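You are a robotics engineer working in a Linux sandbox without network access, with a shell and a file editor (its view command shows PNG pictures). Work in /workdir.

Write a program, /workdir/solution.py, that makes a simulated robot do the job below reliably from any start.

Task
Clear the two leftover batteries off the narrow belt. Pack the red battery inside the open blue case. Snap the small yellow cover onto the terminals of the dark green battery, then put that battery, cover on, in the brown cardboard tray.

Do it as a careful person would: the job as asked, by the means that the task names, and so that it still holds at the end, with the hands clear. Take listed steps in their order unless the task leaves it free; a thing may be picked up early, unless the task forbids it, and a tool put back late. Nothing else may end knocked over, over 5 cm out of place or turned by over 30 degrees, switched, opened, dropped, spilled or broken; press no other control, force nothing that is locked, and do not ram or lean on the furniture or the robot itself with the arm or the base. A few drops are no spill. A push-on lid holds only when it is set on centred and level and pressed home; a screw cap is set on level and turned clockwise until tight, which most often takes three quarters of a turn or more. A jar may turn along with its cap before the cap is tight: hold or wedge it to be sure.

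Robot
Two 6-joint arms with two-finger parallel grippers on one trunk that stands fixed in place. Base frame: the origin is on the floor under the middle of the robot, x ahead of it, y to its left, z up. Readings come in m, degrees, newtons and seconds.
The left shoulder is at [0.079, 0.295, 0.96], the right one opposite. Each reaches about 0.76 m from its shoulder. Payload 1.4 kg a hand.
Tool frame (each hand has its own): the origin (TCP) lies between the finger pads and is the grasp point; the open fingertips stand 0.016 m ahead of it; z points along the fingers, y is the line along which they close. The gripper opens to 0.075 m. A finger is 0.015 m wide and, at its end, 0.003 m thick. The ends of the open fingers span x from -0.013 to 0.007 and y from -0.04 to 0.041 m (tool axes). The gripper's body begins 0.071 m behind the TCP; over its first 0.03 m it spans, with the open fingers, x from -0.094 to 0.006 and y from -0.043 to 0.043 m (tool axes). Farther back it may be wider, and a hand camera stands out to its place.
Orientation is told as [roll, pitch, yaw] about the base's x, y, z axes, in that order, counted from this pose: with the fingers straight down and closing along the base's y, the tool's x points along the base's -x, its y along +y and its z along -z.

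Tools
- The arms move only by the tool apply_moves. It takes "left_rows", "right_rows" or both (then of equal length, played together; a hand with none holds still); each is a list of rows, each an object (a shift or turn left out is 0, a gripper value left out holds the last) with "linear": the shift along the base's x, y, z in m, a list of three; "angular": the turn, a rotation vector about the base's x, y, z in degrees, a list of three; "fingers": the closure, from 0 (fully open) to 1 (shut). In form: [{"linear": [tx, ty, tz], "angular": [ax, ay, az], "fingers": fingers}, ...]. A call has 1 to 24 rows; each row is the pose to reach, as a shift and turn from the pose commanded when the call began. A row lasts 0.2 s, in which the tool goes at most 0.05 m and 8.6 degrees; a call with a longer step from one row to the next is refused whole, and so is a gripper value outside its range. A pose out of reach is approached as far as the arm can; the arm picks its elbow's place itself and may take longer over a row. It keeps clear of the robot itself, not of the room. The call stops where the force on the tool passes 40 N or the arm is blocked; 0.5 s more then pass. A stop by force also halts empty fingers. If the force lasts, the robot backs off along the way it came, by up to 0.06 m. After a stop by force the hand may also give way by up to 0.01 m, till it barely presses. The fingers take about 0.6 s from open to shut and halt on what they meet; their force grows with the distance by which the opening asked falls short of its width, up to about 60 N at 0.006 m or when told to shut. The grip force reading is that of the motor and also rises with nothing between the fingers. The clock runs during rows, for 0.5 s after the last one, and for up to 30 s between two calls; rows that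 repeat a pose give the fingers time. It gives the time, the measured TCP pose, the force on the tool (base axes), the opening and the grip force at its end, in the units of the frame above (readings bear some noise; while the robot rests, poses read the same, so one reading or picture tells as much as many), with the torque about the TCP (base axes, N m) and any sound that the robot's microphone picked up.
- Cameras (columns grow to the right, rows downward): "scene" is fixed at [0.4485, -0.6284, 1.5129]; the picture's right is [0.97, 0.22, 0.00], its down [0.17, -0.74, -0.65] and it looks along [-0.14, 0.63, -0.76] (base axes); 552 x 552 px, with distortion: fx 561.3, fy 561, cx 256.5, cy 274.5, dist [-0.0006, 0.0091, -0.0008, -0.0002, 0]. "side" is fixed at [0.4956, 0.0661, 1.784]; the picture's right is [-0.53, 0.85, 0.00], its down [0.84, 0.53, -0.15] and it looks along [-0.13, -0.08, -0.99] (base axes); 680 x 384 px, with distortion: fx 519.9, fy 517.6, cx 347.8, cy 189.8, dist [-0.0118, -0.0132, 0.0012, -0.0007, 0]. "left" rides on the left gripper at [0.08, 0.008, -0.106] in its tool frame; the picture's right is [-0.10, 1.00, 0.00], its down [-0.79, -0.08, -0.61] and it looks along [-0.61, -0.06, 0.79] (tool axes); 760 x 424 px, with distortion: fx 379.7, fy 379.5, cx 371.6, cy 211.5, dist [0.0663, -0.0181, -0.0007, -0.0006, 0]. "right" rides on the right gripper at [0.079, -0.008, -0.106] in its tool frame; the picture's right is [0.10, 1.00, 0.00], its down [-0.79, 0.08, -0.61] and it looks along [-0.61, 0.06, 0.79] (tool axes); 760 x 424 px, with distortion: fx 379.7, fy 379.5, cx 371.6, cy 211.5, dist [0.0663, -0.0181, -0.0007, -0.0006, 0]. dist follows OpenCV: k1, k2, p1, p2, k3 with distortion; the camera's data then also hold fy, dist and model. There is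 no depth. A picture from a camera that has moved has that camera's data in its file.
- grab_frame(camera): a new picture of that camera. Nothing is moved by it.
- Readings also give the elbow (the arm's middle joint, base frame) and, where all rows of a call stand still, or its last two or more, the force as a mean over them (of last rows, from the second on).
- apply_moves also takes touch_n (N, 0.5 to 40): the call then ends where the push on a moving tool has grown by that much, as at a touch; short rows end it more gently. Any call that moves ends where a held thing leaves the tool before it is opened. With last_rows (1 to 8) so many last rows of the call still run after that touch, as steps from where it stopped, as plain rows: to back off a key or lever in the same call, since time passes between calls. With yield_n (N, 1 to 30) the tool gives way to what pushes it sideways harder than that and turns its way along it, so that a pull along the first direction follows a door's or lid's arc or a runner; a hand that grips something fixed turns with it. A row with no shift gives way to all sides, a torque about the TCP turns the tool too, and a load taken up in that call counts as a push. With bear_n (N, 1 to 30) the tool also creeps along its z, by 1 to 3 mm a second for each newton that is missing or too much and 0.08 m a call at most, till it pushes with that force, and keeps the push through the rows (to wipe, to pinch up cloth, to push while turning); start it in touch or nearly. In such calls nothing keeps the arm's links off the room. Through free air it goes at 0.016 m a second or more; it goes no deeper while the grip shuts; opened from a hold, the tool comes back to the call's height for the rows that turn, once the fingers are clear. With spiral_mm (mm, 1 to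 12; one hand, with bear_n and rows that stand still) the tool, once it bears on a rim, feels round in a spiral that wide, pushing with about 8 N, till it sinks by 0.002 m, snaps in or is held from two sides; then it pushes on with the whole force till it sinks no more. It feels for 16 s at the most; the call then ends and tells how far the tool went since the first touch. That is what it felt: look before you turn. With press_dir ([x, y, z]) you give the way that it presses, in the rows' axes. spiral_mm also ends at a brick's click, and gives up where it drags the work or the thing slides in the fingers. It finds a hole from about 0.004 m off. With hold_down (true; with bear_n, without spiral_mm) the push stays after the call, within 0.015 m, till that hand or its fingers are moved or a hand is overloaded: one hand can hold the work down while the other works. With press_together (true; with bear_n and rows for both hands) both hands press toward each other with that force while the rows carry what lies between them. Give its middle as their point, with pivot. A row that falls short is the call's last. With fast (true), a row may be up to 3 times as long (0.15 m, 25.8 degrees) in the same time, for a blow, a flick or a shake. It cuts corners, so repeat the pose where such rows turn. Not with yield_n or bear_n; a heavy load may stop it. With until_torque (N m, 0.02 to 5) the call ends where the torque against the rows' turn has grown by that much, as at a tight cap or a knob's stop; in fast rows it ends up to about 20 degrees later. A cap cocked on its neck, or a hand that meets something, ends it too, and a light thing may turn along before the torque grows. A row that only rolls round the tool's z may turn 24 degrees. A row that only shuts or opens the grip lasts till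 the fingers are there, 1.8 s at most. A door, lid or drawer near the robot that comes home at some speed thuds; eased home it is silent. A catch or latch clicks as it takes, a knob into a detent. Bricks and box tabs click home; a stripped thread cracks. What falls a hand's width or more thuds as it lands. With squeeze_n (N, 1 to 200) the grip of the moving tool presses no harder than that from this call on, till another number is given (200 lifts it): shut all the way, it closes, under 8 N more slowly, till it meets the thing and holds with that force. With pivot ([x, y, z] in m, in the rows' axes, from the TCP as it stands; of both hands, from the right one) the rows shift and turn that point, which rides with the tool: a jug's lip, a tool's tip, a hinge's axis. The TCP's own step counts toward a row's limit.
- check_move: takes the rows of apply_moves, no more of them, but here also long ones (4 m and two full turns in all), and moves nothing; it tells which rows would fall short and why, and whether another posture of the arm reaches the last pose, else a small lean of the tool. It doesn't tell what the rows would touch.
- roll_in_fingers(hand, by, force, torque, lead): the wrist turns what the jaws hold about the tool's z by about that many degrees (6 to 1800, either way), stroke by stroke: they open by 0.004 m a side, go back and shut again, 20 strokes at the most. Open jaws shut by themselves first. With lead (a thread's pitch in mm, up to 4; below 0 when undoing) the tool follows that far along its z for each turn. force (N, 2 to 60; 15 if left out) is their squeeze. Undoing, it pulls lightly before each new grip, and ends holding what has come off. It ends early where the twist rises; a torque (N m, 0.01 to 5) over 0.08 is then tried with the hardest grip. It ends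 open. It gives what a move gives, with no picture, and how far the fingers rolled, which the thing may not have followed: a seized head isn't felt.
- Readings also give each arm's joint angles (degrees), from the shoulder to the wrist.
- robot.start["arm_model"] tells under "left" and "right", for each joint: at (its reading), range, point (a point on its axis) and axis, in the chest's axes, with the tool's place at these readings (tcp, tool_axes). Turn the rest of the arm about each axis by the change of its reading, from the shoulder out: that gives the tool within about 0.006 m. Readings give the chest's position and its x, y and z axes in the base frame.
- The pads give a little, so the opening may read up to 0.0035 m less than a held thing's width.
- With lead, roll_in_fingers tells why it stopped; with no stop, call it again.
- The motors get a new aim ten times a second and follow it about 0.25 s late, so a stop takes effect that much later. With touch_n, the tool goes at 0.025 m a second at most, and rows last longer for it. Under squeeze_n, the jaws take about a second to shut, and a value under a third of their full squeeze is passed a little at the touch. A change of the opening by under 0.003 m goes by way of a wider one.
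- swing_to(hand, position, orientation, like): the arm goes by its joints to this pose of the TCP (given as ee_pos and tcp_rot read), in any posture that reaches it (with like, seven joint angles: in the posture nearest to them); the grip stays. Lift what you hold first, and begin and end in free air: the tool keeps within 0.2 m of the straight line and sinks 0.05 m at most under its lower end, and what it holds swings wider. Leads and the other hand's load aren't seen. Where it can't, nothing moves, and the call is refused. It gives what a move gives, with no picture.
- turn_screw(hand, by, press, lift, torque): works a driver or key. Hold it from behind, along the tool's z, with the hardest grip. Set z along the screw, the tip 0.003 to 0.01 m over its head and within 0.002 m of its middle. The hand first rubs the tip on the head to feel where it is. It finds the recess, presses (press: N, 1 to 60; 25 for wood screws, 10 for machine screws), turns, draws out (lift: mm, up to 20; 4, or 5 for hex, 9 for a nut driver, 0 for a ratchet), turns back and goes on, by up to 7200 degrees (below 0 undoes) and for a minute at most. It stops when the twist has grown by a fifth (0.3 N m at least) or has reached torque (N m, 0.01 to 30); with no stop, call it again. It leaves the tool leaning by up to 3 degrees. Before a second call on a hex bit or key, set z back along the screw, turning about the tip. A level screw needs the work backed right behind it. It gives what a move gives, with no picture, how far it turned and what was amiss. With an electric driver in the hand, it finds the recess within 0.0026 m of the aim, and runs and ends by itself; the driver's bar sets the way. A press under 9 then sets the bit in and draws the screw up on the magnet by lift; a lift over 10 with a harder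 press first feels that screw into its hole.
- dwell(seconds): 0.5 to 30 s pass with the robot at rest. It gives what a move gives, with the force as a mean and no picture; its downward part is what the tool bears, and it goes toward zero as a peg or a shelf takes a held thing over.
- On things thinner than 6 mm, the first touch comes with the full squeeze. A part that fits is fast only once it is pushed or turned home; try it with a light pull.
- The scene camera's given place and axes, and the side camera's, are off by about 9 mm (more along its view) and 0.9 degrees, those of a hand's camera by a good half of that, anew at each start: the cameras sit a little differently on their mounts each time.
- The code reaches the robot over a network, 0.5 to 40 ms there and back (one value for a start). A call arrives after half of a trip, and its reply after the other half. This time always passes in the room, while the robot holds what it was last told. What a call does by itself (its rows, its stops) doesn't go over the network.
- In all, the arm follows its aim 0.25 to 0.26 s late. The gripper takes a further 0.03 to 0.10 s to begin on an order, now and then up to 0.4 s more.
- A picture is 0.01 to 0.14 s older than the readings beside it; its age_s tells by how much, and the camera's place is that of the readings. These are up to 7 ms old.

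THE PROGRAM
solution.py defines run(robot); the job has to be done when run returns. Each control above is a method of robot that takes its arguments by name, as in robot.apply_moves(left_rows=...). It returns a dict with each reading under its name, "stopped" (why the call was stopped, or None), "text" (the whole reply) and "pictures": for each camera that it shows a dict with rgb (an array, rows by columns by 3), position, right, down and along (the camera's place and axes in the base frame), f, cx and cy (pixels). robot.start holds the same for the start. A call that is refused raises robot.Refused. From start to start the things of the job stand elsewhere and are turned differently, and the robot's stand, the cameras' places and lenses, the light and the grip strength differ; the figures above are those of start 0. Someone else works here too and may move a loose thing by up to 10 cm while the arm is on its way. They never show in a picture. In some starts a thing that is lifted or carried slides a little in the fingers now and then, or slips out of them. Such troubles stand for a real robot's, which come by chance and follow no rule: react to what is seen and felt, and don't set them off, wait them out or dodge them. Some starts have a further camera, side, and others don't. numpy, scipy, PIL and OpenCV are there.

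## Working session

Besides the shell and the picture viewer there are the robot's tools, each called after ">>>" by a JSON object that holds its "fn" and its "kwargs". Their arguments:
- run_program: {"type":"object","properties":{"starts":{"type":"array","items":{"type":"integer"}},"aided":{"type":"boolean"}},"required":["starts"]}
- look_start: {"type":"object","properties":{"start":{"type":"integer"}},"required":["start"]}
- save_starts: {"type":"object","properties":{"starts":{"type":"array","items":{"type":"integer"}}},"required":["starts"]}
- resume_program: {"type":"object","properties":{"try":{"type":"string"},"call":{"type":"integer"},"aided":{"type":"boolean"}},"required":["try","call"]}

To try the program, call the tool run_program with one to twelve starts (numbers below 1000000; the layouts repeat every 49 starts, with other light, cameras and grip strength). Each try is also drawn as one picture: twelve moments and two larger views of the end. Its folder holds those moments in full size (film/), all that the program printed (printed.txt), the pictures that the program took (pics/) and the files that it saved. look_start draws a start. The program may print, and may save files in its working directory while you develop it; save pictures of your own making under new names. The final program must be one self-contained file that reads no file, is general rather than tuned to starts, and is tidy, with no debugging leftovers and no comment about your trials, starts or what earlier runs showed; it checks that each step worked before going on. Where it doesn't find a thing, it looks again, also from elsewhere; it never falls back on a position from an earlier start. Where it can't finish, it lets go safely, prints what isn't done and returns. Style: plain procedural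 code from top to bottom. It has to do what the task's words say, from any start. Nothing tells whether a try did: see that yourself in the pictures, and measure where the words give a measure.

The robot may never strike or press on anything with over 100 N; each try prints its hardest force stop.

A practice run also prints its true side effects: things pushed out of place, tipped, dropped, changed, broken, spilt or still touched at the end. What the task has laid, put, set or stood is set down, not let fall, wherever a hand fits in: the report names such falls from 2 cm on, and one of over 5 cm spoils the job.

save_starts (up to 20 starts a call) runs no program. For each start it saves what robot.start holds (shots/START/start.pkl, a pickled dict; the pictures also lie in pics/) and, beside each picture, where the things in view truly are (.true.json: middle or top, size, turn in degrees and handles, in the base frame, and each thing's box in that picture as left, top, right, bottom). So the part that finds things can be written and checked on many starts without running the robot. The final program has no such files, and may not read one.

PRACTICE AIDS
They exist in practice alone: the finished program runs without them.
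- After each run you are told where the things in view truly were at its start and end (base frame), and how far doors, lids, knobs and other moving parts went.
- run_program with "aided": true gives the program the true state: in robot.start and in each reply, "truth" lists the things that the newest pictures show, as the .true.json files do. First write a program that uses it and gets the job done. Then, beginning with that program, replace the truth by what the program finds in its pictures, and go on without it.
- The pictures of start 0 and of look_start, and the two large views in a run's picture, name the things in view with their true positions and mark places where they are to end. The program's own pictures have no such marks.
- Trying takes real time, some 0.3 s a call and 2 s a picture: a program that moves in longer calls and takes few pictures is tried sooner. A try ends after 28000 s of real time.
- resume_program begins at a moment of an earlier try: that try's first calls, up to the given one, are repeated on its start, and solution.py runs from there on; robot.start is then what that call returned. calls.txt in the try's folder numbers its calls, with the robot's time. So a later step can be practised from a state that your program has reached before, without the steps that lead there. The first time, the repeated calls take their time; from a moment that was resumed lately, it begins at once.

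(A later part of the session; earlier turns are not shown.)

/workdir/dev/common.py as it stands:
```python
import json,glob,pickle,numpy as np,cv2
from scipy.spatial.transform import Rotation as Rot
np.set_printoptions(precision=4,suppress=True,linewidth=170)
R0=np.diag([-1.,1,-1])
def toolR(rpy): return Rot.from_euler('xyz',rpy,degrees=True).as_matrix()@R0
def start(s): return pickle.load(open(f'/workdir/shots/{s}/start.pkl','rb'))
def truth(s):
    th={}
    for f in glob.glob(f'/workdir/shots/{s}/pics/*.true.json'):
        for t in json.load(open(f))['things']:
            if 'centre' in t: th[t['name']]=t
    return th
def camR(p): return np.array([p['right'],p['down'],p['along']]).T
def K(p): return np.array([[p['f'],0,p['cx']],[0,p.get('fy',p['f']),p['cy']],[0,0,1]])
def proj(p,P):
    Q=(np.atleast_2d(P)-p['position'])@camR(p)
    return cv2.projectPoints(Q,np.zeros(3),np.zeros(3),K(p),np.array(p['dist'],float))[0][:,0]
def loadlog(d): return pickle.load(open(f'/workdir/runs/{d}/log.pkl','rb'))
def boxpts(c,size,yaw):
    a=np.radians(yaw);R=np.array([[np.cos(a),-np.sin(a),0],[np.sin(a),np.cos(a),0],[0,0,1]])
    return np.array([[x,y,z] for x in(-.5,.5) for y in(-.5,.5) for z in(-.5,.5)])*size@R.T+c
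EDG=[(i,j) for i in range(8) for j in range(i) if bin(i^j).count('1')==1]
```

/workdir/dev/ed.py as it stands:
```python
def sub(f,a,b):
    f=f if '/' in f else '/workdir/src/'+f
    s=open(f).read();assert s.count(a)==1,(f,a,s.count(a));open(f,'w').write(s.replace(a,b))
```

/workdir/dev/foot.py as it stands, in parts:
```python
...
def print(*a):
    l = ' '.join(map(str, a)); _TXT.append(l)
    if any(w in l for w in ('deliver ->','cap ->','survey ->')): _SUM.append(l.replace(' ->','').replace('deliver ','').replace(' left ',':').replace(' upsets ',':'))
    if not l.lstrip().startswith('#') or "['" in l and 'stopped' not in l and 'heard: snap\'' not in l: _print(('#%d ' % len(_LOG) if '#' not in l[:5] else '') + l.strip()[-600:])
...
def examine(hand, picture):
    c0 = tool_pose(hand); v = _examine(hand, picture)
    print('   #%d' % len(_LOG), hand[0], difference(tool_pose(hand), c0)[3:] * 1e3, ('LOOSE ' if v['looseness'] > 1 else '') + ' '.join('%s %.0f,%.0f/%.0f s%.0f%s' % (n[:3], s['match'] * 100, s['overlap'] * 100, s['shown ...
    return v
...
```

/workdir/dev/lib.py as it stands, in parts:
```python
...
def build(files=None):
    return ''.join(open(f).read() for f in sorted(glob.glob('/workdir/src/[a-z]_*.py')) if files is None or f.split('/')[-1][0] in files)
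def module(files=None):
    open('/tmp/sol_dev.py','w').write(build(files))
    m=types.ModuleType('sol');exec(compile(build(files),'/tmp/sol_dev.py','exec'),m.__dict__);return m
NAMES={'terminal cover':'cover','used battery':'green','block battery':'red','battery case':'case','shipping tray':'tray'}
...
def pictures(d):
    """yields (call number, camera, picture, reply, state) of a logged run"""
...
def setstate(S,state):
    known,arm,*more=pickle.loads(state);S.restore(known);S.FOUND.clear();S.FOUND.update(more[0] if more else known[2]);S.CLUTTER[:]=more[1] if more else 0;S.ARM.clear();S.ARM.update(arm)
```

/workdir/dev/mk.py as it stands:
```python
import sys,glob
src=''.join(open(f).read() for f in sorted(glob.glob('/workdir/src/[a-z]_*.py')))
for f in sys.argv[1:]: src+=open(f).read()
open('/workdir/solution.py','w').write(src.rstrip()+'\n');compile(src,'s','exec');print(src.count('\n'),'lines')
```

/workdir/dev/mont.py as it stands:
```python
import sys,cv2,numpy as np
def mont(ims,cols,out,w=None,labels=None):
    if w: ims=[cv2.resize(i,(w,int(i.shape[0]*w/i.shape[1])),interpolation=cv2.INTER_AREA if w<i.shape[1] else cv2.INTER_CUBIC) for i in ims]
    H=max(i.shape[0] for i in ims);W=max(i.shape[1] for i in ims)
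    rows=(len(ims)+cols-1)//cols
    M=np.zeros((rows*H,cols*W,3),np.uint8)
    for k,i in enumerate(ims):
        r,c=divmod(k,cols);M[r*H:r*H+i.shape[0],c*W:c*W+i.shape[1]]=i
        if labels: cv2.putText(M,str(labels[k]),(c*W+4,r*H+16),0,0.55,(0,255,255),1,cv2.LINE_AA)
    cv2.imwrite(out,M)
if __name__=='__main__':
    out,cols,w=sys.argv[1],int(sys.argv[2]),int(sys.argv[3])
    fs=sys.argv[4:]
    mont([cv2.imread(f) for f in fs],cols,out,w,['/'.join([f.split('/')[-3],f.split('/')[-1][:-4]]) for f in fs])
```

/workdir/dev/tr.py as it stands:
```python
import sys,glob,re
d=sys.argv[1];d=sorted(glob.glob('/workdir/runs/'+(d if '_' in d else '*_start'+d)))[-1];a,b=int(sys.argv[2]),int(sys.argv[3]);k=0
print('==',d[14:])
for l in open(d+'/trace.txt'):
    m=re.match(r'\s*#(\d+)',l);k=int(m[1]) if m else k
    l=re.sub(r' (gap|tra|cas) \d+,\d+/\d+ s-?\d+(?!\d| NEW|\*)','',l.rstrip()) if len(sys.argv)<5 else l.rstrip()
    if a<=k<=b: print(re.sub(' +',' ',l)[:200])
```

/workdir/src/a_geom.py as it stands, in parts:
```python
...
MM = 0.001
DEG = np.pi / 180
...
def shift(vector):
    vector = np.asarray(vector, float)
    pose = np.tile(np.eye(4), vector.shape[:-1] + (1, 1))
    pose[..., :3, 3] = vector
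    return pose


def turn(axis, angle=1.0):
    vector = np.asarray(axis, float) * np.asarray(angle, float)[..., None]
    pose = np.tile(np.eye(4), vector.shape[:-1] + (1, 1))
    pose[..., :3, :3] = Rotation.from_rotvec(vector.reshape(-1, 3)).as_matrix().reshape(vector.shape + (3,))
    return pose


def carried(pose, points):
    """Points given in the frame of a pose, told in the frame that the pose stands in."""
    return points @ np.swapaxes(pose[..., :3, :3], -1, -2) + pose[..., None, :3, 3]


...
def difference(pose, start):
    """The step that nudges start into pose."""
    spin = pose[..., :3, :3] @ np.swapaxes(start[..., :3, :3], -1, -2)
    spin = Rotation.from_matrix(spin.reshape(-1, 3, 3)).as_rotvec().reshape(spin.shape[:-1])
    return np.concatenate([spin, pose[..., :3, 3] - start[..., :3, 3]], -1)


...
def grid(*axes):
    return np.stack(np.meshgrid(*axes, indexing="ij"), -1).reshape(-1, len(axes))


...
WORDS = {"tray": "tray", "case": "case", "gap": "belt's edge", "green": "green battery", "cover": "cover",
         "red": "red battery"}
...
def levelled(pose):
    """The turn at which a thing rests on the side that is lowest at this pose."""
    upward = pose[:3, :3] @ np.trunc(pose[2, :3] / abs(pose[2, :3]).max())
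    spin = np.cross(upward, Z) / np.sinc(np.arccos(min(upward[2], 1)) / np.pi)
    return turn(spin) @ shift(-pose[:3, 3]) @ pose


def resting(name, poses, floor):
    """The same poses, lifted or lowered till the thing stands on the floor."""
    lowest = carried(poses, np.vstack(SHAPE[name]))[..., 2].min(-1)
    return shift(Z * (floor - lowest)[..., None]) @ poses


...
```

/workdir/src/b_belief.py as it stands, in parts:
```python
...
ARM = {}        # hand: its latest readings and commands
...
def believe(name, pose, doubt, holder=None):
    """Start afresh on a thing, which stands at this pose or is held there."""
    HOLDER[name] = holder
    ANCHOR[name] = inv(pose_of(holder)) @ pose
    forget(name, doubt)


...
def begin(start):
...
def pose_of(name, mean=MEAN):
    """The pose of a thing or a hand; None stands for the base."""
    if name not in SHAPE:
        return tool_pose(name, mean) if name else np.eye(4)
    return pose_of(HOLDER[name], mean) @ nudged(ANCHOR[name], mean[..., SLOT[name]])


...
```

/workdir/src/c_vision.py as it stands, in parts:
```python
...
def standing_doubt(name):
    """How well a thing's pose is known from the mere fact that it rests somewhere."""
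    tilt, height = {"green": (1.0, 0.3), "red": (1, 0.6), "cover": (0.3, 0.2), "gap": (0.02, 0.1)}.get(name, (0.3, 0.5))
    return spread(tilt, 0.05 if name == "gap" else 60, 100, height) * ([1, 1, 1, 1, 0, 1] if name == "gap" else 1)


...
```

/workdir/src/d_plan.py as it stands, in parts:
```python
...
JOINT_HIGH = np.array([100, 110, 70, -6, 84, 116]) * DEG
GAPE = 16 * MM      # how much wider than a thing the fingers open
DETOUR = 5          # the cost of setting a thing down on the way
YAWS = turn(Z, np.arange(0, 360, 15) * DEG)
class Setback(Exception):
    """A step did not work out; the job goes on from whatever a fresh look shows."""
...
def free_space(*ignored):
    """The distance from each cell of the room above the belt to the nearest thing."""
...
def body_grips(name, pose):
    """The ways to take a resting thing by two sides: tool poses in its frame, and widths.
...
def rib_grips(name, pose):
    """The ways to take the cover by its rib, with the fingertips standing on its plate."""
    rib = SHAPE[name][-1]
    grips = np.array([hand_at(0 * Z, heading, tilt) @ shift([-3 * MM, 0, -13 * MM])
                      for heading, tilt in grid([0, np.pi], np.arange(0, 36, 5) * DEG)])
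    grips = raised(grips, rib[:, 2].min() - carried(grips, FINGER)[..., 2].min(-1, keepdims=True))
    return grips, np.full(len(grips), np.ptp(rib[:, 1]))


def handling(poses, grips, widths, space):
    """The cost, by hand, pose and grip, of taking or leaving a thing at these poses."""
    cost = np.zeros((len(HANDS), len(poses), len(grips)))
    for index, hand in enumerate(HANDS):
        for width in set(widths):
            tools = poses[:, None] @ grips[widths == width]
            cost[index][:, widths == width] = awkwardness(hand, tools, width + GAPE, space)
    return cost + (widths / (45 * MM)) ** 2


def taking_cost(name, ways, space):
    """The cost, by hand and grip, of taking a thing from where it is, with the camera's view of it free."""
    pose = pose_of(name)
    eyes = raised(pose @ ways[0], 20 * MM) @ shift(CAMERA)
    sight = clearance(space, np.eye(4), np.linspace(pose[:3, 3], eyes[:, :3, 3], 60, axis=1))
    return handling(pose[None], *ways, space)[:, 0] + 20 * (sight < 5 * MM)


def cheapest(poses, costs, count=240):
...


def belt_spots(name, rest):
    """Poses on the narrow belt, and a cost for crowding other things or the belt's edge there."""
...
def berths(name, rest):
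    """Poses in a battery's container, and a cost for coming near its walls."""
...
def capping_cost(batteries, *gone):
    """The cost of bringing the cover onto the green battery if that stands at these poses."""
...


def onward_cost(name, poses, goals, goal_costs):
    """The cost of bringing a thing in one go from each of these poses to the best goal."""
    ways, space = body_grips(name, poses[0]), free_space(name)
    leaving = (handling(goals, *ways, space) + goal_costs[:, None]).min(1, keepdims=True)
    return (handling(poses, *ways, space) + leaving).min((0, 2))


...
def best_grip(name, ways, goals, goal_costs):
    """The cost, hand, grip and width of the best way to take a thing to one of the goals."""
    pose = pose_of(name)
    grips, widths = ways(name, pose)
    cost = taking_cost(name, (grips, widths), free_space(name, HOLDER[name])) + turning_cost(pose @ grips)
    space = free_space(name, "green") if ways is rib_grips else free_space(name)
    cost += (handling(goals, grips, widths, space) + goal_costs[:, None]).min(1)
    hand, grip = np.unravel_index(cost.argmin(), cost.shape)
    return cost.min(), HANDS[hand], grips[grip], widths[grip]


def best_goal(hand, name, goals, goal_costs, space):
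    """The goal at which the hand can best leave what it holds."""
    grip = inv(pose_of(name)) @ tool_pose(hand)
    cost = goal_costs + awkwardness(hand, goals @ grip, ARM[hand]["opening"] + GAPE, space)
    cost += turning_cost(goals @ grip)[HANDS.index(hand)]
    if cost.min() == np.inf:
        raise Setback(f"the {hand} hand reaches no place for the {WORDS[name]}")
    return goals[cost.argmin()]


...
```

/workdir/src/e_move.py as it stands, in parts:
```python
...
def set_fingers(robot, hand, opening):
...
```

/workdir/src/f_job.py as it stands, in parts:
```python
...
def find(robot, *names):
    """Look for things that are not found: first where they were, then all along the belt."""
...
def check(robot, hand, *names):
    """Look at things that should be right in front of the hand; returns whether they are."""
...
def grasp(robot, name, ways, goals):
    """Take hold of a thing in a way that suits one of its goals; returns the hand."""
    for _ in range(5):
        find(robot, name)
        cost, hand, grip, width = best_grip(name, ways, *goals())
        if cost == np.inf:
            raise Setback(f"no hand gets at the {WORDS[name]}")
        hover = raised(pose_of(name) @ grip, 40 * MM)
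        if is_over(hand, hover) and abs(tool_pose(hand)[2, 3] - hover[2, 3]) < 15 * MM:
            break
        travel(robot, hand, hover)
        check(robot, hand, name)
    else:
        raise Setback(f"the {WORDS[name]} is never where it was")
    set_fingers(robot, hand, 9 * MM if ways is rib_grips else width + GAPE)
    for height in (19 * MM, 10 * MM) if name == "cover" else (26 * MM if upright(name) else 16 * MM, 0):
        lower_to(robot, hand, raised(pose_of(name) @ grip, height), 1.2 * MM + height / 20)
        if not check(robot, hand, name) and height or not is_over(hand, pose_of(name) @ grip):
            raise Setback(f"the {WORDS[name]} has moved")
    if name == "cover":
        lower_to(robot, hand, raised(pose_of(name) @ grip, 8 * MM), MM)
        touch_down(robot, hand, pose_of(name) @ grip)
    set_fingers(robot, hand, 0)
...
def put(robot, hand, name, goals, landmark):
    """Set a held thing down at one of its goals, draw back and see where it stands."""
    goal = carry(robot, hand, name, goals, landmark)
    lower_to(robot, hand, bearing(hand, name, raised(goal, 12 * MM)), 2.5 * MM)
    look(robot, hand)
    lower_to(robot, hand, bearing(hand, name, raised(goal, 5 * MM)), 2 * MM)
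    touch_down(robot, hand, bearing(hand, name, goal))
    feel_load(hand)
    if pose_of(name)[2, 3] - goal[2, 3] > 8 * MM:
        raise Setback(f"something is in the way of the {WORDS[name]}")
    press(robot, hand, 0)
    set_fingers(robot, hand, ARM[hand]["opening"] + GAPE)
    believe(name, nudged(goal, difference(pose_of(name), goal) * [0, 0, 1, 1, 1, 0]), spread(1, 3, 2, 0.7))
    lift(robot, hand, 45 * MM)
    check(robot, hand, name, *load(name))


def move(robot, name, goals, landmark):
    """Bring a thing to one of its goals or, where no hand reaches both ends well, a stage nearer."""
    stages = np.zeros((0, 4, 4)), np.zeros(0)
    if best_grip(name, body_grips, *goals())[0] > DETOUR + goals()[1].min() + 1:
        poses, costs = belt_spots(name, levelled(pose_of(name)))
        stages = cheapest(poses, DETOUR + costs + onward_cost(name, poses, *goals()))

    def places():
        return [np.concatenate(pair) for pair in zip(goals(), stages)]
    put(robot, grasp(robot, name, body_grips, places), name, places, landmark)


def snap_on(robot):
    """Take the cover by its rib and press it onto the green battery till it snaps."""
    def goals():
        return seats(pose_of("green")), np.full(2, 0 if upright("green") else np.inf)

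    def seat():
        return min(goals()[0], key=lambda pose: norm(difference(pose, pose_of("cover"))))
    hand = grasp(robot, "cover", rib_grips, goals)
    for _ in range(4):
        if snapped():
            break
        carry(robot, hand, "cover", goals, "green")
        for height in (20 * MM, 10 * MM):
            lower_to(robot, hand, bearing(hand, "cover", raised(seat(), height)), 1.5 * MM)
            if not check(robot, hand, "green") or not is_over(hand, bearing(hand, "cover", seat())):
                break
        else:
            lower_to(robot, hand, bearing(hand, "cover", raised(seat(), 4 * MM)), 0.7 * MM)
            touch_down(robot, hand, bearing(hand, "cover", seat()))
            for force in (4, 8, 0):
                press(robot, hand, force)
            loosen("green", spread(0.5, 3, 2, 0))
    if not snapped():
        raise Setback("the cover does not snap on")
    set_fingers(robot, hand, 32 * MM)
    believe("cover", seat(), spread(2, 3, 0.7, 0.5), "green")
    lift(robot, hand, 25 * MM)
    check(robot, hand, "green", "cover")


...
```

>>> {"fn": "run_program", "kwargs": {"starts": [7,9,10,11,12,13], "aided": true}}

```text
start 7: the program ran to its end; ended at 74 s after 59 calls; force stops 0; side effects: out battery is still touched; picture: runs/014_start7/film.png
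truly, at the start (base frame, m): block battery middle [0.53, 0.015, 0.744], turned 35.0 degrees; blue battery case top [0.591, 0.18, 0.738], turned -13.0 degrees; used battery middle [0.579, -0.042, 0.759], turned 36.0 degrees; shipping tray top [0.543, -0.29, 0.74], turned -101.0 degrees; terminal cover middle [0.52, -0.15, 0.741], turned -90.0 degrees; shipping tray middle [0.543, -0.29, 0.771], turned -101.0 degrees
truly, at the end (base frame, m): block battery middle [0.543, 0.062, 0.763], turned -8.0 degrees; blue battery case top [0.591, 0.18, 0.738], turned -13.0 degrees; used battery middle [0.579, -0.042, 0.759], turned 36.0 degrees; shipping tray top [0.543, -0.29, 0.74], turned -101.0 degrees; battery case middle [0.591, 0.18, 0.748], turned -13.0 degrees; terminal cover middle [0.52, -0.15, 0.741], turned -90.0 degrees; tape measure middle [0.75, 0.213, 0.768], turned -90.0 degrees; shipping tray middle [0.543, -0.29, 0.771], turned -101.0 degrees; infeed mode selector middle [0.43, -0.013, 0.395], turned to -35.0 degrees (shut -35.0, open 35.0); infeed start button middle [0.435, -0.068, 0.4], slid to -0.0 (shut 0.0, open 0.003); infeed emergency stop middle [0.424, -0.121, 0.403], slid to 0.0 (shut 0.0, open 0.006)
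truly, parts that move: infeed mode selector turns from -35 (shut) to 35 (open) degrees: -35 at the start, -35 to -35 on the way, -35 at the end; infeed start button slides from 0 (shut) to 3 (open) mm: -0 at the start, -0 to -0 on the way, -0 at the end; infeed emergency stop slides from 0 (shut) to 6 (open) mm: 0 at the start, 0 to 0 on the way, 0 at the end; infeed main switch turns from 0 (shut) to 90 (open) degrees: 90 at the start, 90 to 90 on the way, 90 at the end
#59 carry:1180 < put:1191 < move:1215 < deliver:1252 < run:1313 < run:1373 NameError("name 'HOVER' is not defined")
#10 survey:1 #48 red:3 | calls 59 pics 14 cpu 12

start 9: the program ran to its end; ended at 35 s after 27 calls; force stops 0; side effects: out battery is still touched; picture: runs/014_start9/film.png
truly, at the start (base frame, m): block battery middle [0.539, 0.164, 0.744], turned -38.0 degrees; blue battery case top [0.527, 0.281, 0.738], turned -37.0 degrees; used battery middle [0.454, 0.118, 0.759], turned 103.0 degrees; shipping tray top [0.509, -0.203, 0.74], turned 69.0 degrees; terminal cover middle [0.47, -0.05, 0.741], turned -90.0 degrees; shipping tray middle [0.509, -0.203, 0.771], turned 69.0 degrees; battery case middle [0.527, 0.281, 0.748], turned -37.0 degrees
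truly, at the end (base frame, m): block battery middle [0.539, 0.165, 0.765], turned -38.0 degrees; blue battery case top [0.527, 0.281, 0.738], turned -37.0 degrees; used battery middle [0.454, 0.118, 0.759], turned 103.0 degrees; shipping tray top [0.509, -0.203, 0.74], turned 69.0 degrees; battery case middle [0.527, 0.281, 0.748], turned -37.0 degrees; tape measure middle [0.7, 0.195, 0.768], turned -90.0 degrees; terminal cover middle [0.47, -0.05, 0.741], turned -90.0 degrees; shipping tray middle [0.509, -0.203, 0.771], turned 69.0 degrees; infeed mode selector middle [0.38, 0.087, 0.395], turned to -35.0 degrees (shut -35.0, open 35.0); infeed start button middle [0.385, 0.032, 0.4], slid to -0.0 (shut 0.0, open 0.003); infeed emergency stop middle [0.374, -0.021, 0.403], slid to 0.0 (shut 0.0, open 0.006)
truly, parts that move: infeed mode selector turns from -35 (shut) to 35 (open) degrees: -35 at the start, -35 to -35 on the way, -35 at the end; infeed start button slides from 0 (shut) to 3 (open) mm: -0 at the start, -0 to -0 on the way, -0 at the end; infeed emergency stop slides from 0 (shut) to 6 (open) mm: 0 at the start, 0 to 0 on the way, 0 at the end
#27 carry:1180 < put:1191 < move:1215 < deliver:1252 < run:1313 < run:1373 NameError("name 'HOVER' is not defined")
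#10 survey:1 | calls 27 pics 8 cpu 7

start 10: the program ran to its end; ended at 58 s after 36 calls; force stops 0; side effects: out battery is still touched; picture: runs/014_start10/film.png
truly, at the start (base frame, m): block battery middle [0.563, 0.017, 0.744], turned 42.0 degrees; blue battery case top [0.585, 0.279, 0.738], turned 20.0 degrees; used battery middle [0.596, -0.153, 0.759], turned -59.0 degrees; shipping tray top [0.529, -0.434, 0.74], turned -89.0 degrees; terminal cover middle [0.52, -0.15, 0.741], turned -90.0 degrees; battery case middle [0.585, 0.279, 0.748], turned 20.0 degrees; shipping tray middle [0.529, -0.434, 0.771], turned -89.0 degrees
truly, at the end (base frame, m): block battery middle [0.554, -0.079, 0.76], turned 47.0 degrees; blue battery case top [0.585, 0.279, 0.738], turned 20.0 degrees; used battery middle [0.596, -0.153, 0.759], turned -59.0 degrees; shipping tray top [0.529, -0.434, 0.74], turned -89.0 degrees; terminal cover middle [0.52, -0.15, 0.741], turned -90.0 degrees; tape measure middle [0.849, 0.05, 0.768], turned -90.0 degrees; shipping tray middle [0.529, -0.434, 0.771], turned -89.0 degrees; battery case middle [0.585, 0.279, 0.748], turned 20.0 degrees; infeed start button middle [0.435, -0.068, 0.4], slid to -0.0 (shut 0.0, open 0.003); infeed emergency stop middle [0.424, -0.121, 0.403], slid to 0.0 (shut 0.0, open 0.006); infeed mode selector middle [0.43, -0.013, 0.395], turned to -35.0 degrees (shut -35.0, open 35.0); infeed main switch middle [0.427, -0.204, 0.387], turned to 90.0 degrees (shut 0.0, open 90.0)
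truly, parts that move: infeed mode selector turns from -35 (shut) to 35 (open) degrees: -35 at the start, -35 to -35 on the way, -35 at the end; infeed start button slides from 0 (shut) to 3 (open) mm: -0 at the start, -0 to -0 on the way, -0 at the end; infeed emergency stop slides from 0 (shut) to 6 (open) mm: 0 at the start, 0 to 0 on the way, 0 at the end; infeed main switch turns from 0 (shut) to 90 (open) degrees: 90 at the start, 90 to 90 on the way, 90 at the end
#36 carry:1180 < put:1191 < move:1215 < deliver:1252 < run:1313 < run:1373 NameError("name 'HOVER' is not defined")
#10 survey:0 | calls 36 pics 12 cpu 10

start 11: the program ran to its end; ended at 32 s after 24 calls; force stops 0; side effects: out battery is still touched; picture: runs/014_start11/film.png
truly, at the start (base frame, m): block battery middle [0.534, 0.175, 0.744], turned 97.0 degrees; blue battery case top [0.53, 0.314, 0.738], turned -115.0 degrees; used battery middle [0.577, -0.105, 0.759], turned -4.0 degrees; shipping tray top [0.542, -0.249, 0.74], turned -2.0 degrees; terminal cover middle [0.52, -0.1, 0.741], turned -90.0 degrees; battery case middle [0.53, 0.314, 0.748], turned -115.0 degrees; shipping tray middle [0.542, -0.249, 0.771], turned -2.0 degrees
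truly, at the end (base frame, m): block battery middle [0.536, 0.174, 0.767], turned 98.0 degrees; blue battery case top [0.53, 0.314, 0.738], turned -115.0 degrees; used battery middle [0.577, -0.105, 0.759], turned -4.0 degrees; shipping tray top [0.542, -0.249, 0.74], turned -2.0 degrees; battery case middle [0.53, 0.314, 0.748], turned -115.0 degrees; tape measure middle [0.75, 0.004, 0.768], turned -90.0 degrees; terminal cover middle [0.52, -0.1, 0.741], turned -90.0 degrees; shipping tray middle [0.542, -0.249, 0.771], turned -2.0 degrees; infeed mode selector middle [0.43, 0.037, 0.395], turned to -35.0 degrees (shut -35.0, open 35.0); infeed start button middle [0.435, -0.018, 0.4], slid to -0.0 (shut 0.0, open 0.003)
truly, parts that move: infeed mode selector turns from -35 (shut) to 35 (open) degrees: -35 at the start, -35 to -35 on the way, -35 at the end; infeed start button slides from 0 (shut) to 3 (open) mm: -0 at the start, -0 to -0 on the way, -0 at the end; infeed emergency stop slides from 0 (shut) to 6 (open) mm: 0 at the start, 0 to 0 on the way, 0 at the end
#24 carry:1180 < put:1191 < move:1215 < deliver:1252 < run:1313 < run:1373 NameError("name 'HOVER' is not defined")
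#10 survey:0 | calls 24 pics 8 cpu 6

start 12: the program ran to its end; ended at 46 s after 31 calls; force stops 0; side effects: out battery is still touched; picture: runs/014_start12/film.png
truly, at the start (base frame, m): block battery middle [0.455, 0.011, 0.744], turned 85.0 degrees; blue battery case top [0.504, 0.301, 0.738], turned 42.0 degrees; used battery middle [0.517, -0.021, 0.759], turned 159.0 degrees; shipping tray top [0.503, -0.262, 0.74], turned 0.0 degrees; terminal cover middle [0.47, -0.1, 0.741], turned -90.0 degrees; shipping tray middle [0.503, -0.262, 0.771], turned 0.0 degrees; battery case middle [0.504, 0.301, 0.748], turned 42.0 degrees
truly, at the end (base frame, m): block battery middle [0.518, 0.08, 0.763], turned 84.0 degrees; blue battery case top [0.504, 0.301, 0.738], turned 42.0 degrees; used battery middle [0.517, -0.021, 0.759], turned 159.0 degrees; shipping tray top [0.503, -0.262, 0.74], turned 0.0 degrees; terminal cover middle [0.47, -0.1, 0.741], turned -90.0 degrees; battery case middle [0.504, 0.301, 0.748], turned 42.0 degrees; shipping tray middle [0.503, -0.262, 0.771], turned 0.0 degrees; tape measure middle [0.836, 0.1, 0.768], turned -90.0 degrees; infeed mode selector middle [0.38, 0.037, 0.395], turned to -35.0 degrees (shut -35.0, open 35.0); infeed start button middle [0.385, -0.018, 0.4], slid to -0.0 (shut 0.0, open 0.003); infeed emergency stop middle [0.374, -0.071, 0.403], slid to 0.0 (shut 0.0, open 0.006)
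truly, parts that move: infeed start button slides from 0 (shut) to 3 (open) mm: -0 at the start, -0 to -0 on the way, -0 at the end; infeed mode selector turns from -35 (shut) to 35 (open) degrees: -35 at the start, -35 to -35 on the way, -35 at the end; infeed emergency stop slides from 0 (shut) to 6 (open) mm: 0 at the start, 0 to 0 on the way, 0 at the end; infeed main switch turns from 0 (shut) to 90 (open) degrees: 90 at the start, 90 to 90 on the way, 90 at the end
#31 carry:1180 < put:1191 < move:1215 < deliver:1252 < run:1313 < run:1373 NameError("name 'HOVER' is not defined")
#10 survey:0 | calls 31 pics 11 cpu 9

start 13: the program ran to its end; ended at 37 s after 27 calls; force stops 0; side effects: out battery is still touched; picture: runs/014_start13/film.png
truly, at the start (base frame, m): block battery middle [0.552, 0.094, 0.744], turned 80.0 degrees; blue battery case top [0.529, 0.286, 0.739], turned 141.0 degrees; used battery middle [0.587, 0.026, 0.759], turned 169.0 degrees; shipping tray top [0.556, -0.324, 0.74], turned -59.0 degrees; terminal cover middle [0.52, -0.1, 0.741], turned -90.0 degrees; shipping tray middle [0.556, -0.324, 0.771], turned -59.0 degrees; battery case middle [0.529, 0.286, 0.749], turned 141.0 degrees
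truly, at the end (base frame, m): block battery middle [0.55, 0.094, 0.762], turned 80.0 degrees; blue battery case top [0.529, 0.286, 0.739], turned 141.0 degrees; used battery middle [0.587, 0.026, 0.759], turned 169.0 degrees; shipping tray top [0.556, -0.324, 0.74], turned -59.0 degrees; battery case middle [0.529, 0.286, 0.749], turned 141.0 degrees; terminal cover middle [0.52, -0.1, 0.741], turned -90.0 degrees; tape measure middle [0.75, -0.012, 0.768], turned -90.0 degrees; shipping tray middle [0.556, -0.324, 0.771], turned -59.0 degrees; infeed mode selector middle [0.43, 0.037, 0.395], turned to -35.0 degrees (shut -35.0, open 35.0); infeed start button middle [0.435, -0.018, 0.4], slid to -0.0 (shut 0.0, open 0.003); infeed emergency stop middle [0.424, -0.071, 0.403], slid to 0.0 (shut 0.0, open 0.006)
truly, parts that move: infeed mode selector turns from -35 (shut) to 35 (open) degrees: -35 at the start, -35 to -35 on the way, -35 at the end; infeed start button slides from 0 (shut) to 3 (open) mm: -0 at the start, -0 to -0 on the way, -0 at the end; infeed emergency stop slides from 0 (shut) to 6 (open) mm: 0 at the start, 0 to 0 on the way, 0 at the end
#27 carry:1180 < put:1191 < move:1215 < deliver:1252 < run:1313 < run:1373 NameError("name 'HOVER' is not defined")
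#10 survey:0 | calls 27 pics 8 cpu 7
```

```bash
cd /workdir/dev; export OMP_NUM_THREADS=1; cat >> mk.py <<'E'
import dis,builtins,types
g={};code=compile(src,'s','exec');exec(code,g);used=set()
def walk(c):
    for i in dis.get_instructions(c):
        if i.opname in('LOAD_GLOBAL','LOAD_NAME'):
            used.add(i.argval)
            if i.argval not in g and not hasattr(builtins,i.argval): print('UNDEFINED',i.argval,c.co_name)
    for k in c.co_consts:
        if isinstance(k,types.CodeType): walk(k)
walk(code);print('unused',[n for n in g if n not in used and n[:2]!='__' and n!='run'])
E
python3 - <<'E'
from ed import sub
sub('d_plan.py','''YAWS =''','''HOVER = {"case": 46 * MM, "tray": 90 * MM, "green": 35 * MM}   # how high over its goal a thing is brought
YAWS =''')
E
python3 mk.py foot.py
```

```text
1378 lines
unused ['_N']
```

>>> {"fn": "run_program", "kwargs": {"starts": [7,9], "aided": true}}

```text
start 7: the program ran to its end; ended at 469 s after 378 calls; force stops 0; side effects: none; picture: runs/015_start7/film.png
truly, at the start (base frame, m): block battery middle [0.53, 0.015, 0.744], turned 35.0 degrees; blue battery case top [0.591, 0.18, 0.738], turned -13.0 degrees; used battery middle [0.579, -0.042, 0.759], turned 36.0 degrees; shipping tray top [0.543, -0.29, 0.74], turned -101.0 degrees; terminal cover middle [0.52, -0.15, 0.741], turned -90.0 degrees; shipping tray middle [0.543, -0.29, 0.771], turned -101.0 degrees
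truly, at the end (base frame, m): block battery middle [0.54, 0.063, 0.744], turned -23.0 degrees; blue battery case top [0.591, 0.18, 0.738], turned -13.0 degrees; used battery middle [0.579, -0.042, 0.759], turned 36.0 degrees; shipping tray top [0.543, -0.29, 0.74], turned -101.0 degrees; battery case middle [0.591, 0.18, 0.748], turned -13.0 degrees; terminal cover middle [0.52, -0.15, 0.741], turned -90.0 degrees; tape measure middle [0.75, 0.213, 0.768], turned -90.0 degrees; shipping tray middle [0.543, -0.29, 0.771], turned -101.0 degrees; infeed mode selector middle [0.43, -0.013, 0.395], turned to -35.0 degrees (shut -35.0, open 35.0); infeed start button middle [0.435, -0.068, 0.4], slid to -0.0 (shut 0.0, open 0.003); infeed emergency stop middle [0.424, -0.121, 0.403], slid to 0.0 (shut 0.0, open 0.006)
truly, parts that move: infeed mode selector turns from -35 (shut) to 35 (open) degrees: -35 at the start, -35 to -35 on the way, -35 at the end; infeed start button slides from 0 (shut) to 3 (open) mm: -0 at the start, -0 to -0 on the way, -0 at the end; infeed emergency stop slides from 0 (shut) to 6 (open) mm: 0 at the start, 0 to 0 on the way, 0 at the end
#120 Setback: no hand gets at the red battery
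#122 Setback: no hand gets at the red battery
#301 Setback: no hand gets at the red battery
#303 Setback: no hand gets at the red battery
#378 play:943 < command:964 < drive:979 < straight:986 < lower_to:1026 < grasp:1142 < move:1216 < deliver:1253 < run:1314 < run:1374 RuntimeError('picture budget')
#10 survey:0 #50 red:3 #89 red:3 #120 red:3 #133 survey:0 #171 red:3 #200 red:3 #228 red:3 #269 red:3 #301 red:3 #314 survey:0 #345 red:3 #376 red:3 | calls 378 pics 86 cpu 77

start 9: the program ran to its end; ended at 164 s after 130 calls; force stops 0; side effects: none; picture: runs/015_start9/film.png
truly, at the start (base frame, m): block battery middle [0.539, 0.164, 0.744], turned -38.0 degrees; blue battery case top [0.527, 0.281, 0.738], turned -37.0 degrees; used battery middle [0.454, 0.118, 0.759], turned 103.0 degrees; shipping tray top [0.509, -0.203, 0.74], turned 69.0 degrees; terminal cover middle [0.47, -0.05, 0.741], turned -90.0 degrees; shipping tray middle [0.509, -0.203, 0.771], turned 69.0 degrees; battery case middle [0.527, 0.281, 0.748], turned -37.0 degrees
truly, at the end (base frame, m): block battery middle [0.527, 0.275, 0.748], turned 52.0 degrees; blue battery case top [0.527, 0.281, 0.738], turned -37.0 degrees; used battery middle [0.508, -0.201, 0.764], turned -29.0 degrees; shipping tray top [0.509, -0.203, 0.74], turned 69.0 degrees; terminal cover middle [0.508, -0.201, 0.791], turned 151.0 degrees; battery case middle [0.527, 0.281, 0.748], turned -37.0 degrees; shipping tray middle [0.509, -0.203, 0.771], turned 69.0 degrees
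truly, parts that move: infeed mode selector turns from -35 (shut) to 35 (open) degrees: -35 at the start, -35 to -35 on the way, -35 at the end; infeed start button slides from 0 (shut) to 3 (open) mm: -0 at the start, -0 to -0 on the way, -0 at the end; infeed emergency stop slides from 0 (shut) to 6 (open) mm: 0 at the start, 0 to 0 on the way, 0 at the end
#10 survey:0 #50 red:2 #97 cap:1 #129 green:0 | calls 130 pics 26 cpu 17
```

```bash
cd /workdir/dev; export OMP_NUM_THREADS=1; python3 tr.py 015_start7 0 135 | grep "best_\|Setb" | uniq | cut -c1-130; cat > cl.py <<'E'
# cl.py RUN n... : maps of the believed room
from lib import *
S=module();ims=[]
for k,c,p,rep,state in pictures(sys.argv[1]):
    if str(k) in sys.argv[2:]:
        setstate(S,state);S.examine(c,p());h=(S.free_space()<0).sum(2)
        im=np.repeat(np.uint8(255-h*6)[...,None],3,2);im[S.CLUTTER>0]=(0,0,255)
        ims.append(cv2.resize(im[::-1,::-1],None,fx=1.8,fy=1.8,interpolation=cv2.INTER_NEAREST))
mont(ims,2,'m.png',None,sys.argv[2:])
E
python3 cl.py 015_start7 10 50 89 120
```

```text
#10 best_grip -> red inf left w26 (0.530 0.014 0.754 h127 t-35)
#10 best_grip -> red 21.0 left w26 (0.531 0.013 0.756 h-53 t25)
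#12 best_grip -> red 22.5 left w26 (0.604 0.087 0.756 h-66 t35)
#14 best_grip -> red 15.4 left w46 (0.603 0.079 0.755 h24 t40)
#16 best_grip -> red 11.2 left w46 (0.603 0.079 0.755 h24 t40)
#31 best_goal -> (0.543 0.059 0.754 h7 t40)
#33 best_goal -> (0.543 0.059 0.754 h7 t40)
#50 best_grip -> red 14.2 left w46 (0.543 0.061 0.755 h7 t30)
#52 best_grip -> red 13.7 left w46 (0.543 0.061 0.755 h8 t30)
#64 best_goal -> (0.596 0.178 0.758 h55 t30)
#66 best_goal -> (0.548 0.061 0.755 h-22 t31)
#68 best_goal -> (0.596 0.177 0.758 h55 t31)
#70 best_goal -> (0.548 0.061 0.755 h-22 t31)
#72 best_goal -> (0.548 0.060 0.755 h-22 t31)
#89 best_grip -> red 13.7 left w46 (0.548 0.061 0.755 h-23 t30)
#100 best_goal -> (0.546 0.062 0.757 h-23 t30)
#102 best_goal -> (0.546 0.061 0.757 h-22 t30)
#120 best_grip -> red inf left w26 (0.552 0.065 0.753 h68 t-35)
Setback: no hand gets at the red battery
#122 best_grip -> red inf left w26 (0.552 0.065 0.753 h68 t-35)
Setback: no hand gets at the red battery
#133 best_grip -> red 12.9 left w46 (0.544 0.060 0.756 h-23 t30)
#135 best_grip -> red 13.9 left w46 (0.544 0.064 0.756 h-23 t35)
```

View /workdir/dev/m.png

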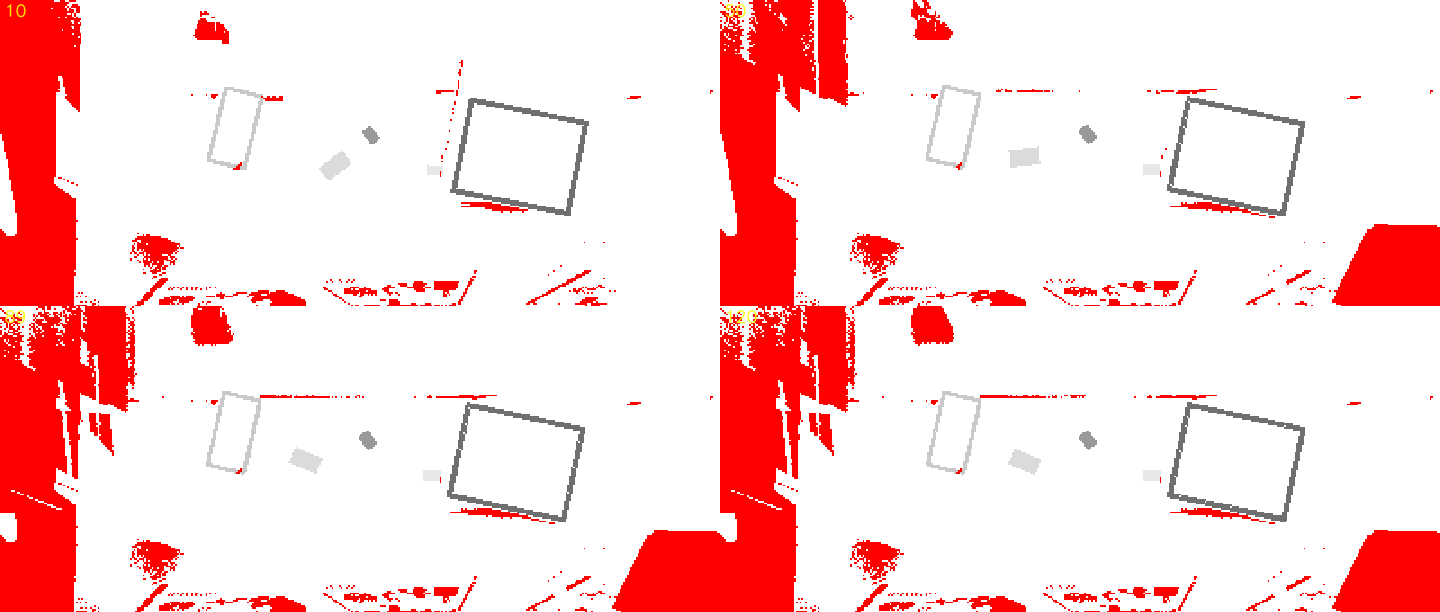

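```bash
cd /workdir/dev; export OMP_NUM_THREADS=1; python3 - <<'E'
from ed import sub
f='d_plan.py'
sub(f,'''GAPE = 16 * MM      # how much wider than a thing the fingers open
''','''GAPE = 16 * MM      # how much wider than a thing the fingers open to take it
LET_GO = {"red": 7 * MM, "green": GAPE, "cover": GAPE}      # and to leave it
''')
sub(f,'def handling(poses, grips, widths, space):','def handling(poses, grips, widths, space, gape=GAPE):')
sub(f,'tools, width + GAPE, space)','tools, width + gape, space)')
sub(f,'leaving = (handling(goals, *ways, space)','leaving = (handling(goals, *ways, space, LET_GO[name])')
sub(f,'cost += (handling(goals, grips, widths, space)','cost += (handling(goals, grips, widths, space, LET_GO[name])')
sub(f,'ARM[hand]["opening"] + GAPE, space)','ARM[hand]["opening"] + LET_GO[name], space)')
f='f_job.py'
sub(f,'set_fingers(robot, hand, ARM[hand]["opening"] + GAPE)','set_fingers(robot, hand, ARM[hand]["opening"] + LET_GO[name])')
s=open('/workdir/src/'+f).read()
a=s.index('    stages = np.zeros((0, 4, 4))');b=s.index('def snap_on')
s=s[:a]+'''    direct = best_grip(name, body_grips, *goals())[0]
    if direct > DETOUR + goals()[1].min() + 1:
        poses, costs = belt_spots(name, levelled(pose_of(name)))
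        stages = cheapest(poses, DETOUR + costs + onward_cost(name, poses, *goals()))
        if best_grip(name, body_grips, *stages)[0] < direct:
            goals, landmark = lambda: stages, name
    put(robot, grasp(robot, name, body_grips, goals), name, goals, landmark)


'''+s[b:]
open('/workdir/src/'+f,'w').write(s)
sub(f,'''    for _ in range(5):
        find(robot, name)
        cost, hand''','''    planned = pose_of(name)
    for _ in range(5):
        cost, hand''')
sub(f,'''        check(robot, hand, name)
    else:
        raise Setback(f"the {WORDS[name]} is never where it was")
''','''        if not check(robot, hand, name) or norm(difference(pose_of(name), planned)[3:]) > 25 * MM:
            raise Setback(f"the {WORDS[name]} is not where it was")
    else:
        raise Setback(f"the {hand} hand does not settle over the {WORDS[name]}")
''')
E
python3 mk.py foot.py
cat > plan.py <<'E'
# plan costs on the true layouts
from lib import *
S=module();S.begin(start(0))
def setup(s):
    S.begin(start(0));T=truth(s)
    for n,t in T.items():
        if n in NAMES:
            m=NAMES[n];yaw=t.get('turn',t.get('yaw'))
            R=S.turn(S.Z,np.radians(yaw))@(S.turn(S.Z,np.pi/2)@S.FLAT if m=='red' else np.eye(4))
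            S.believe(m,S.resting(m,S.shift(t['centre'])@R,S.BELT_Z),S.standing_doubt(m))
    S.believe('gap',S.shift([T['terminal cover']['centre'][0]+.13,0,.7366]),S.standing_doubt('gap'))
def _p(T): return '(h%.0f t%.0f)'%(np.degrees(np.arctan2(-T[0,1],T[1,1])),-np.degrees(np.arcsin(T[2,0])))
if __name__=='__main__':
  print(truth(0)['block battery'])
  for s in range(40):
    setup(s);o=[]
    if 'case' in S.ANCHOR:
        g=S.berths('red',S.levelled(S.pose_of('red')));r=S.best_grip('red',S.body_grips,*g)
        w=S.body_grips('red',S.pose_of('red'));l=(S.handling(g[0],*w,S.free_space('red'),S.LET_GO['red'])+g[1][:,None]).min((0,1))
        o.append('red %.1f w%.0f leave %.1f/%.1f'%(r[0],r[3]*1e3,l[w[1]<.03].min(),l[w[1]>.03].min()))
    o.append('cover take %.1f cap %.1f'%(S.taking_cost('cover',S.rib_grips('cover',0),S.free_space('cover','green')).min(),S.capping_cost(S.pose_of('green'))[0]))
    print(s,*o,end=' | ' if s%2==0 else '\n')
E
python3 plan.py
```

```text
1379 lines
unused ['_N']
{'name': 'block battery', 'centre': [0.483, 0.078, 0.744], 'size': [0.026, 0.048, 0.017], 'yaw': 78.0, 'tilt': 0, 'foot_top_z': [0.735, 0.752], 'box': [247, 157, 274, 188]}
0 red 5.2 w46 leave 4.9/3.0 cover take 0.0 cap 0.1 | 1 red 5.5 w46 leave 5.7/3.1 cover take 0.2 cap 4.5
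2 red 5.2 w46 leave 4.9/2.9 cover take 0.1 cap 1.1 | 3 red 6.0 w46 leave 6.0/3.7 cover take 0.1 cap inf
4 red 5.8 w46 leave 5.1/3.2 cover take 0.0 cap 0.6 | 5 red 4.7 w46 leave 4.6/2.5 cover take 0.1 cap inf
6 red 11.9 w46 leave 4.4/2.4 cover take 0.1 cap 1.8 | 7 cover take 7.2 cap inf
8 red 8.6 w26 leave 4.5/2.3 cover take 0.1 cap inf | 9 red 5.2 w46 leave 5.1/3.0 cover take 1.3 cap 2.5
10 red 5.9 w46 leave 4.5/3.1 cover take 0.0 cap inf | 11 red 5.4 w46 leave 5.1/3.2 cover take 0.1 cap 21.3
12 red 5.2 w46 leave 5.0/2.9 cover take 0.0 cap 1.9 | 13 red 5.8 w46 leave 5.0/2.7 cover take 0.2 cap inf
14 red 5.4 w46 leave 5.5/3.1 cover take 0.0 cap 2.0 | 15 red 4.8 w46 leave 5.0/2.6 cover take 0.3 cap 2.7
16 red 4.6 w46 leave 4.4/2.4 cover take 0.0 cap 0.6 | 17 red 6.1 w46 leave 4.9/2.9 cover take 0.8 cap 7.4
18 red 4.8 w46 leave 4.3/2.4 cover take 0.0 cap 0.1 | 19 red 4.8 w46 leave 5.0/2.6 cover take 0.0 cap 0.9
20 red 5.2 w46 leave 5.3/2.9 cover take 0.0 cap 1.5 | 21 red 4.4 w46 leave 4.3/2.3 cover take 0.0 cap 0.7
22 red 5.2 w46 leave 5.0/3.0 cover take 0.0 cap 0.2 | 23 red 4.5 w46 leave 4.5/2.3 cover take 0.0 cap 0.2
24 red 5.0 w46 leave 4.9/2.8 cover take 0.0 cap 2.1 | 25 red 5.3 w46 leave 4.9/3.1 cover take 0.4 cap 1.9
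26 red 7.4 w26 leave 5.3/2.6 cover take 0.0 cap 0.1 | 27 red 6.4 w26 leave 5.0/2.9 cover take 0.0 cap 3.2
28 red 5.2 w46 leave 4.6/2.6 cover take 0.0 cap 0.3 | 29 red 4.4 w46 leave 4.3/2.3 cover take 0.0 cap 2.2
30 cover take 0.1 cap 28.9 | 31 red 5.2 w46 leave 4.5/2.7 cover take 0.1 cap 1.8
32 red 4.5 w46 leave 4.4/2.3 cover take 0.0 cap 0.2 | 33 red 5.3 w46 leave 5.4/3.1 cover take 0.0 cap 1.3
34 red 5.1 w46 leave 4.5/2.9 cover take 0.0 cap 2.5 | 35 red 4.8 w46 leave 4.3/2.4 cover take 0.1 cap inf
36 red 4.9 w46 leave 4.7/2.6 cover take 1.9 cap inf | 37 cover take 0.4 cap inf
38 red 6.6 w26 leave 5.1/3.6 cover take 0.0 cap 0.6 | 39 red 5.1 w46 leave 5.1/3.0 cover take 0.1 cap 1.9
```

```bash
cd /workdir/dev; export OMP_NUM_THREADS=1; python3 - <<'E'
from ed import sub
f='d_plan.py'
sub(f,'''shift([-3 * MM, 0, -13 * MM])
                      for heading, tilt in grid([0, np.pi], np.arange(0, 36, 5) * DEG)])''','''shift([-3 * MM * np.sign(tilt), 0, -13 * MM])
                      for heading, tilt in grid([0, np.pi], np.arange(-30, 46, 5) * DEG)])''')
from plan import *
np.set_printoptions(precision=1)
for s in (7,36,9,1):
    setup(s);c=S.taking_cost('cover',S.rib_grips('cover',0),S.free_space('cover','green'));print(s);print(c.reshape(4,-1)[np.isfinite(c.reshape(4,-1)).any(1)])
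g=S.rib_grips('cover',0)[0][:16];P=S.carried(g,S.FINGER);print([round(p[p[:,2].argmin(),0]*1e3,1) for p in P])
E
```

```text
7
[[ inf  inf  inf  inf  inf  inf  inf  inf  inf  inf  inf  7.2  inf  inf  inf  inf]
 [ inf  inf  inf  inf  1.2 20.7 20.5 20.5 21.5 24.3  inf  inf  inf  inf  inf  inf]]
36
[[ inf  inf  inf  inf  inf  inf  inf  inf  inf  inf  inf  inf  inf  inf  inf  2. ]
 [ inf  inf  inf  inf  inf  inf  1.5 20.5 20.2 20.3 20.9 22.9  inf  inf  inf  inf]]
9
[[ inf  inf  inf  inf  inf  inf  inf  inf  inf  inf  inf  3.3  1.6  1.3  1.2  1.5]
 [ inf  inf  inf  inf  inf 21.  20.4 20.3 20.5 21.8 24.4  inf  inf  inf  inf  inf]]
1
[[ inf  inf  inf  inf  inf  inf  inf  inf  inf  inf  inf  inf  1.1  0.8  1.   1.5]
 [ inf  inf  2.7  1.2  0.6  0.3  0.2 20.1 20.1 20.2 20.5 21.7 25.3  inf  inf  inf]]
[np.float64(-0.0), np.float64(0.2), np.float64(0.5), np.float64(0.7), np.float64(0.9), np.float64(1.1), np.float64(-6.6), np.float64(-3.3), np.float64(-2.9), np.float64(-2.6), np.float64(-2.2), np.float64(-1.8), np.float64(-1.4), np.float64(-1.0), np.float64(-0.6), np.float64(-0.2)]
```

```bash
cd /workdir/dev; python3 mk.py foot.py
```

```text
1379 lines
unused ['_N']
```

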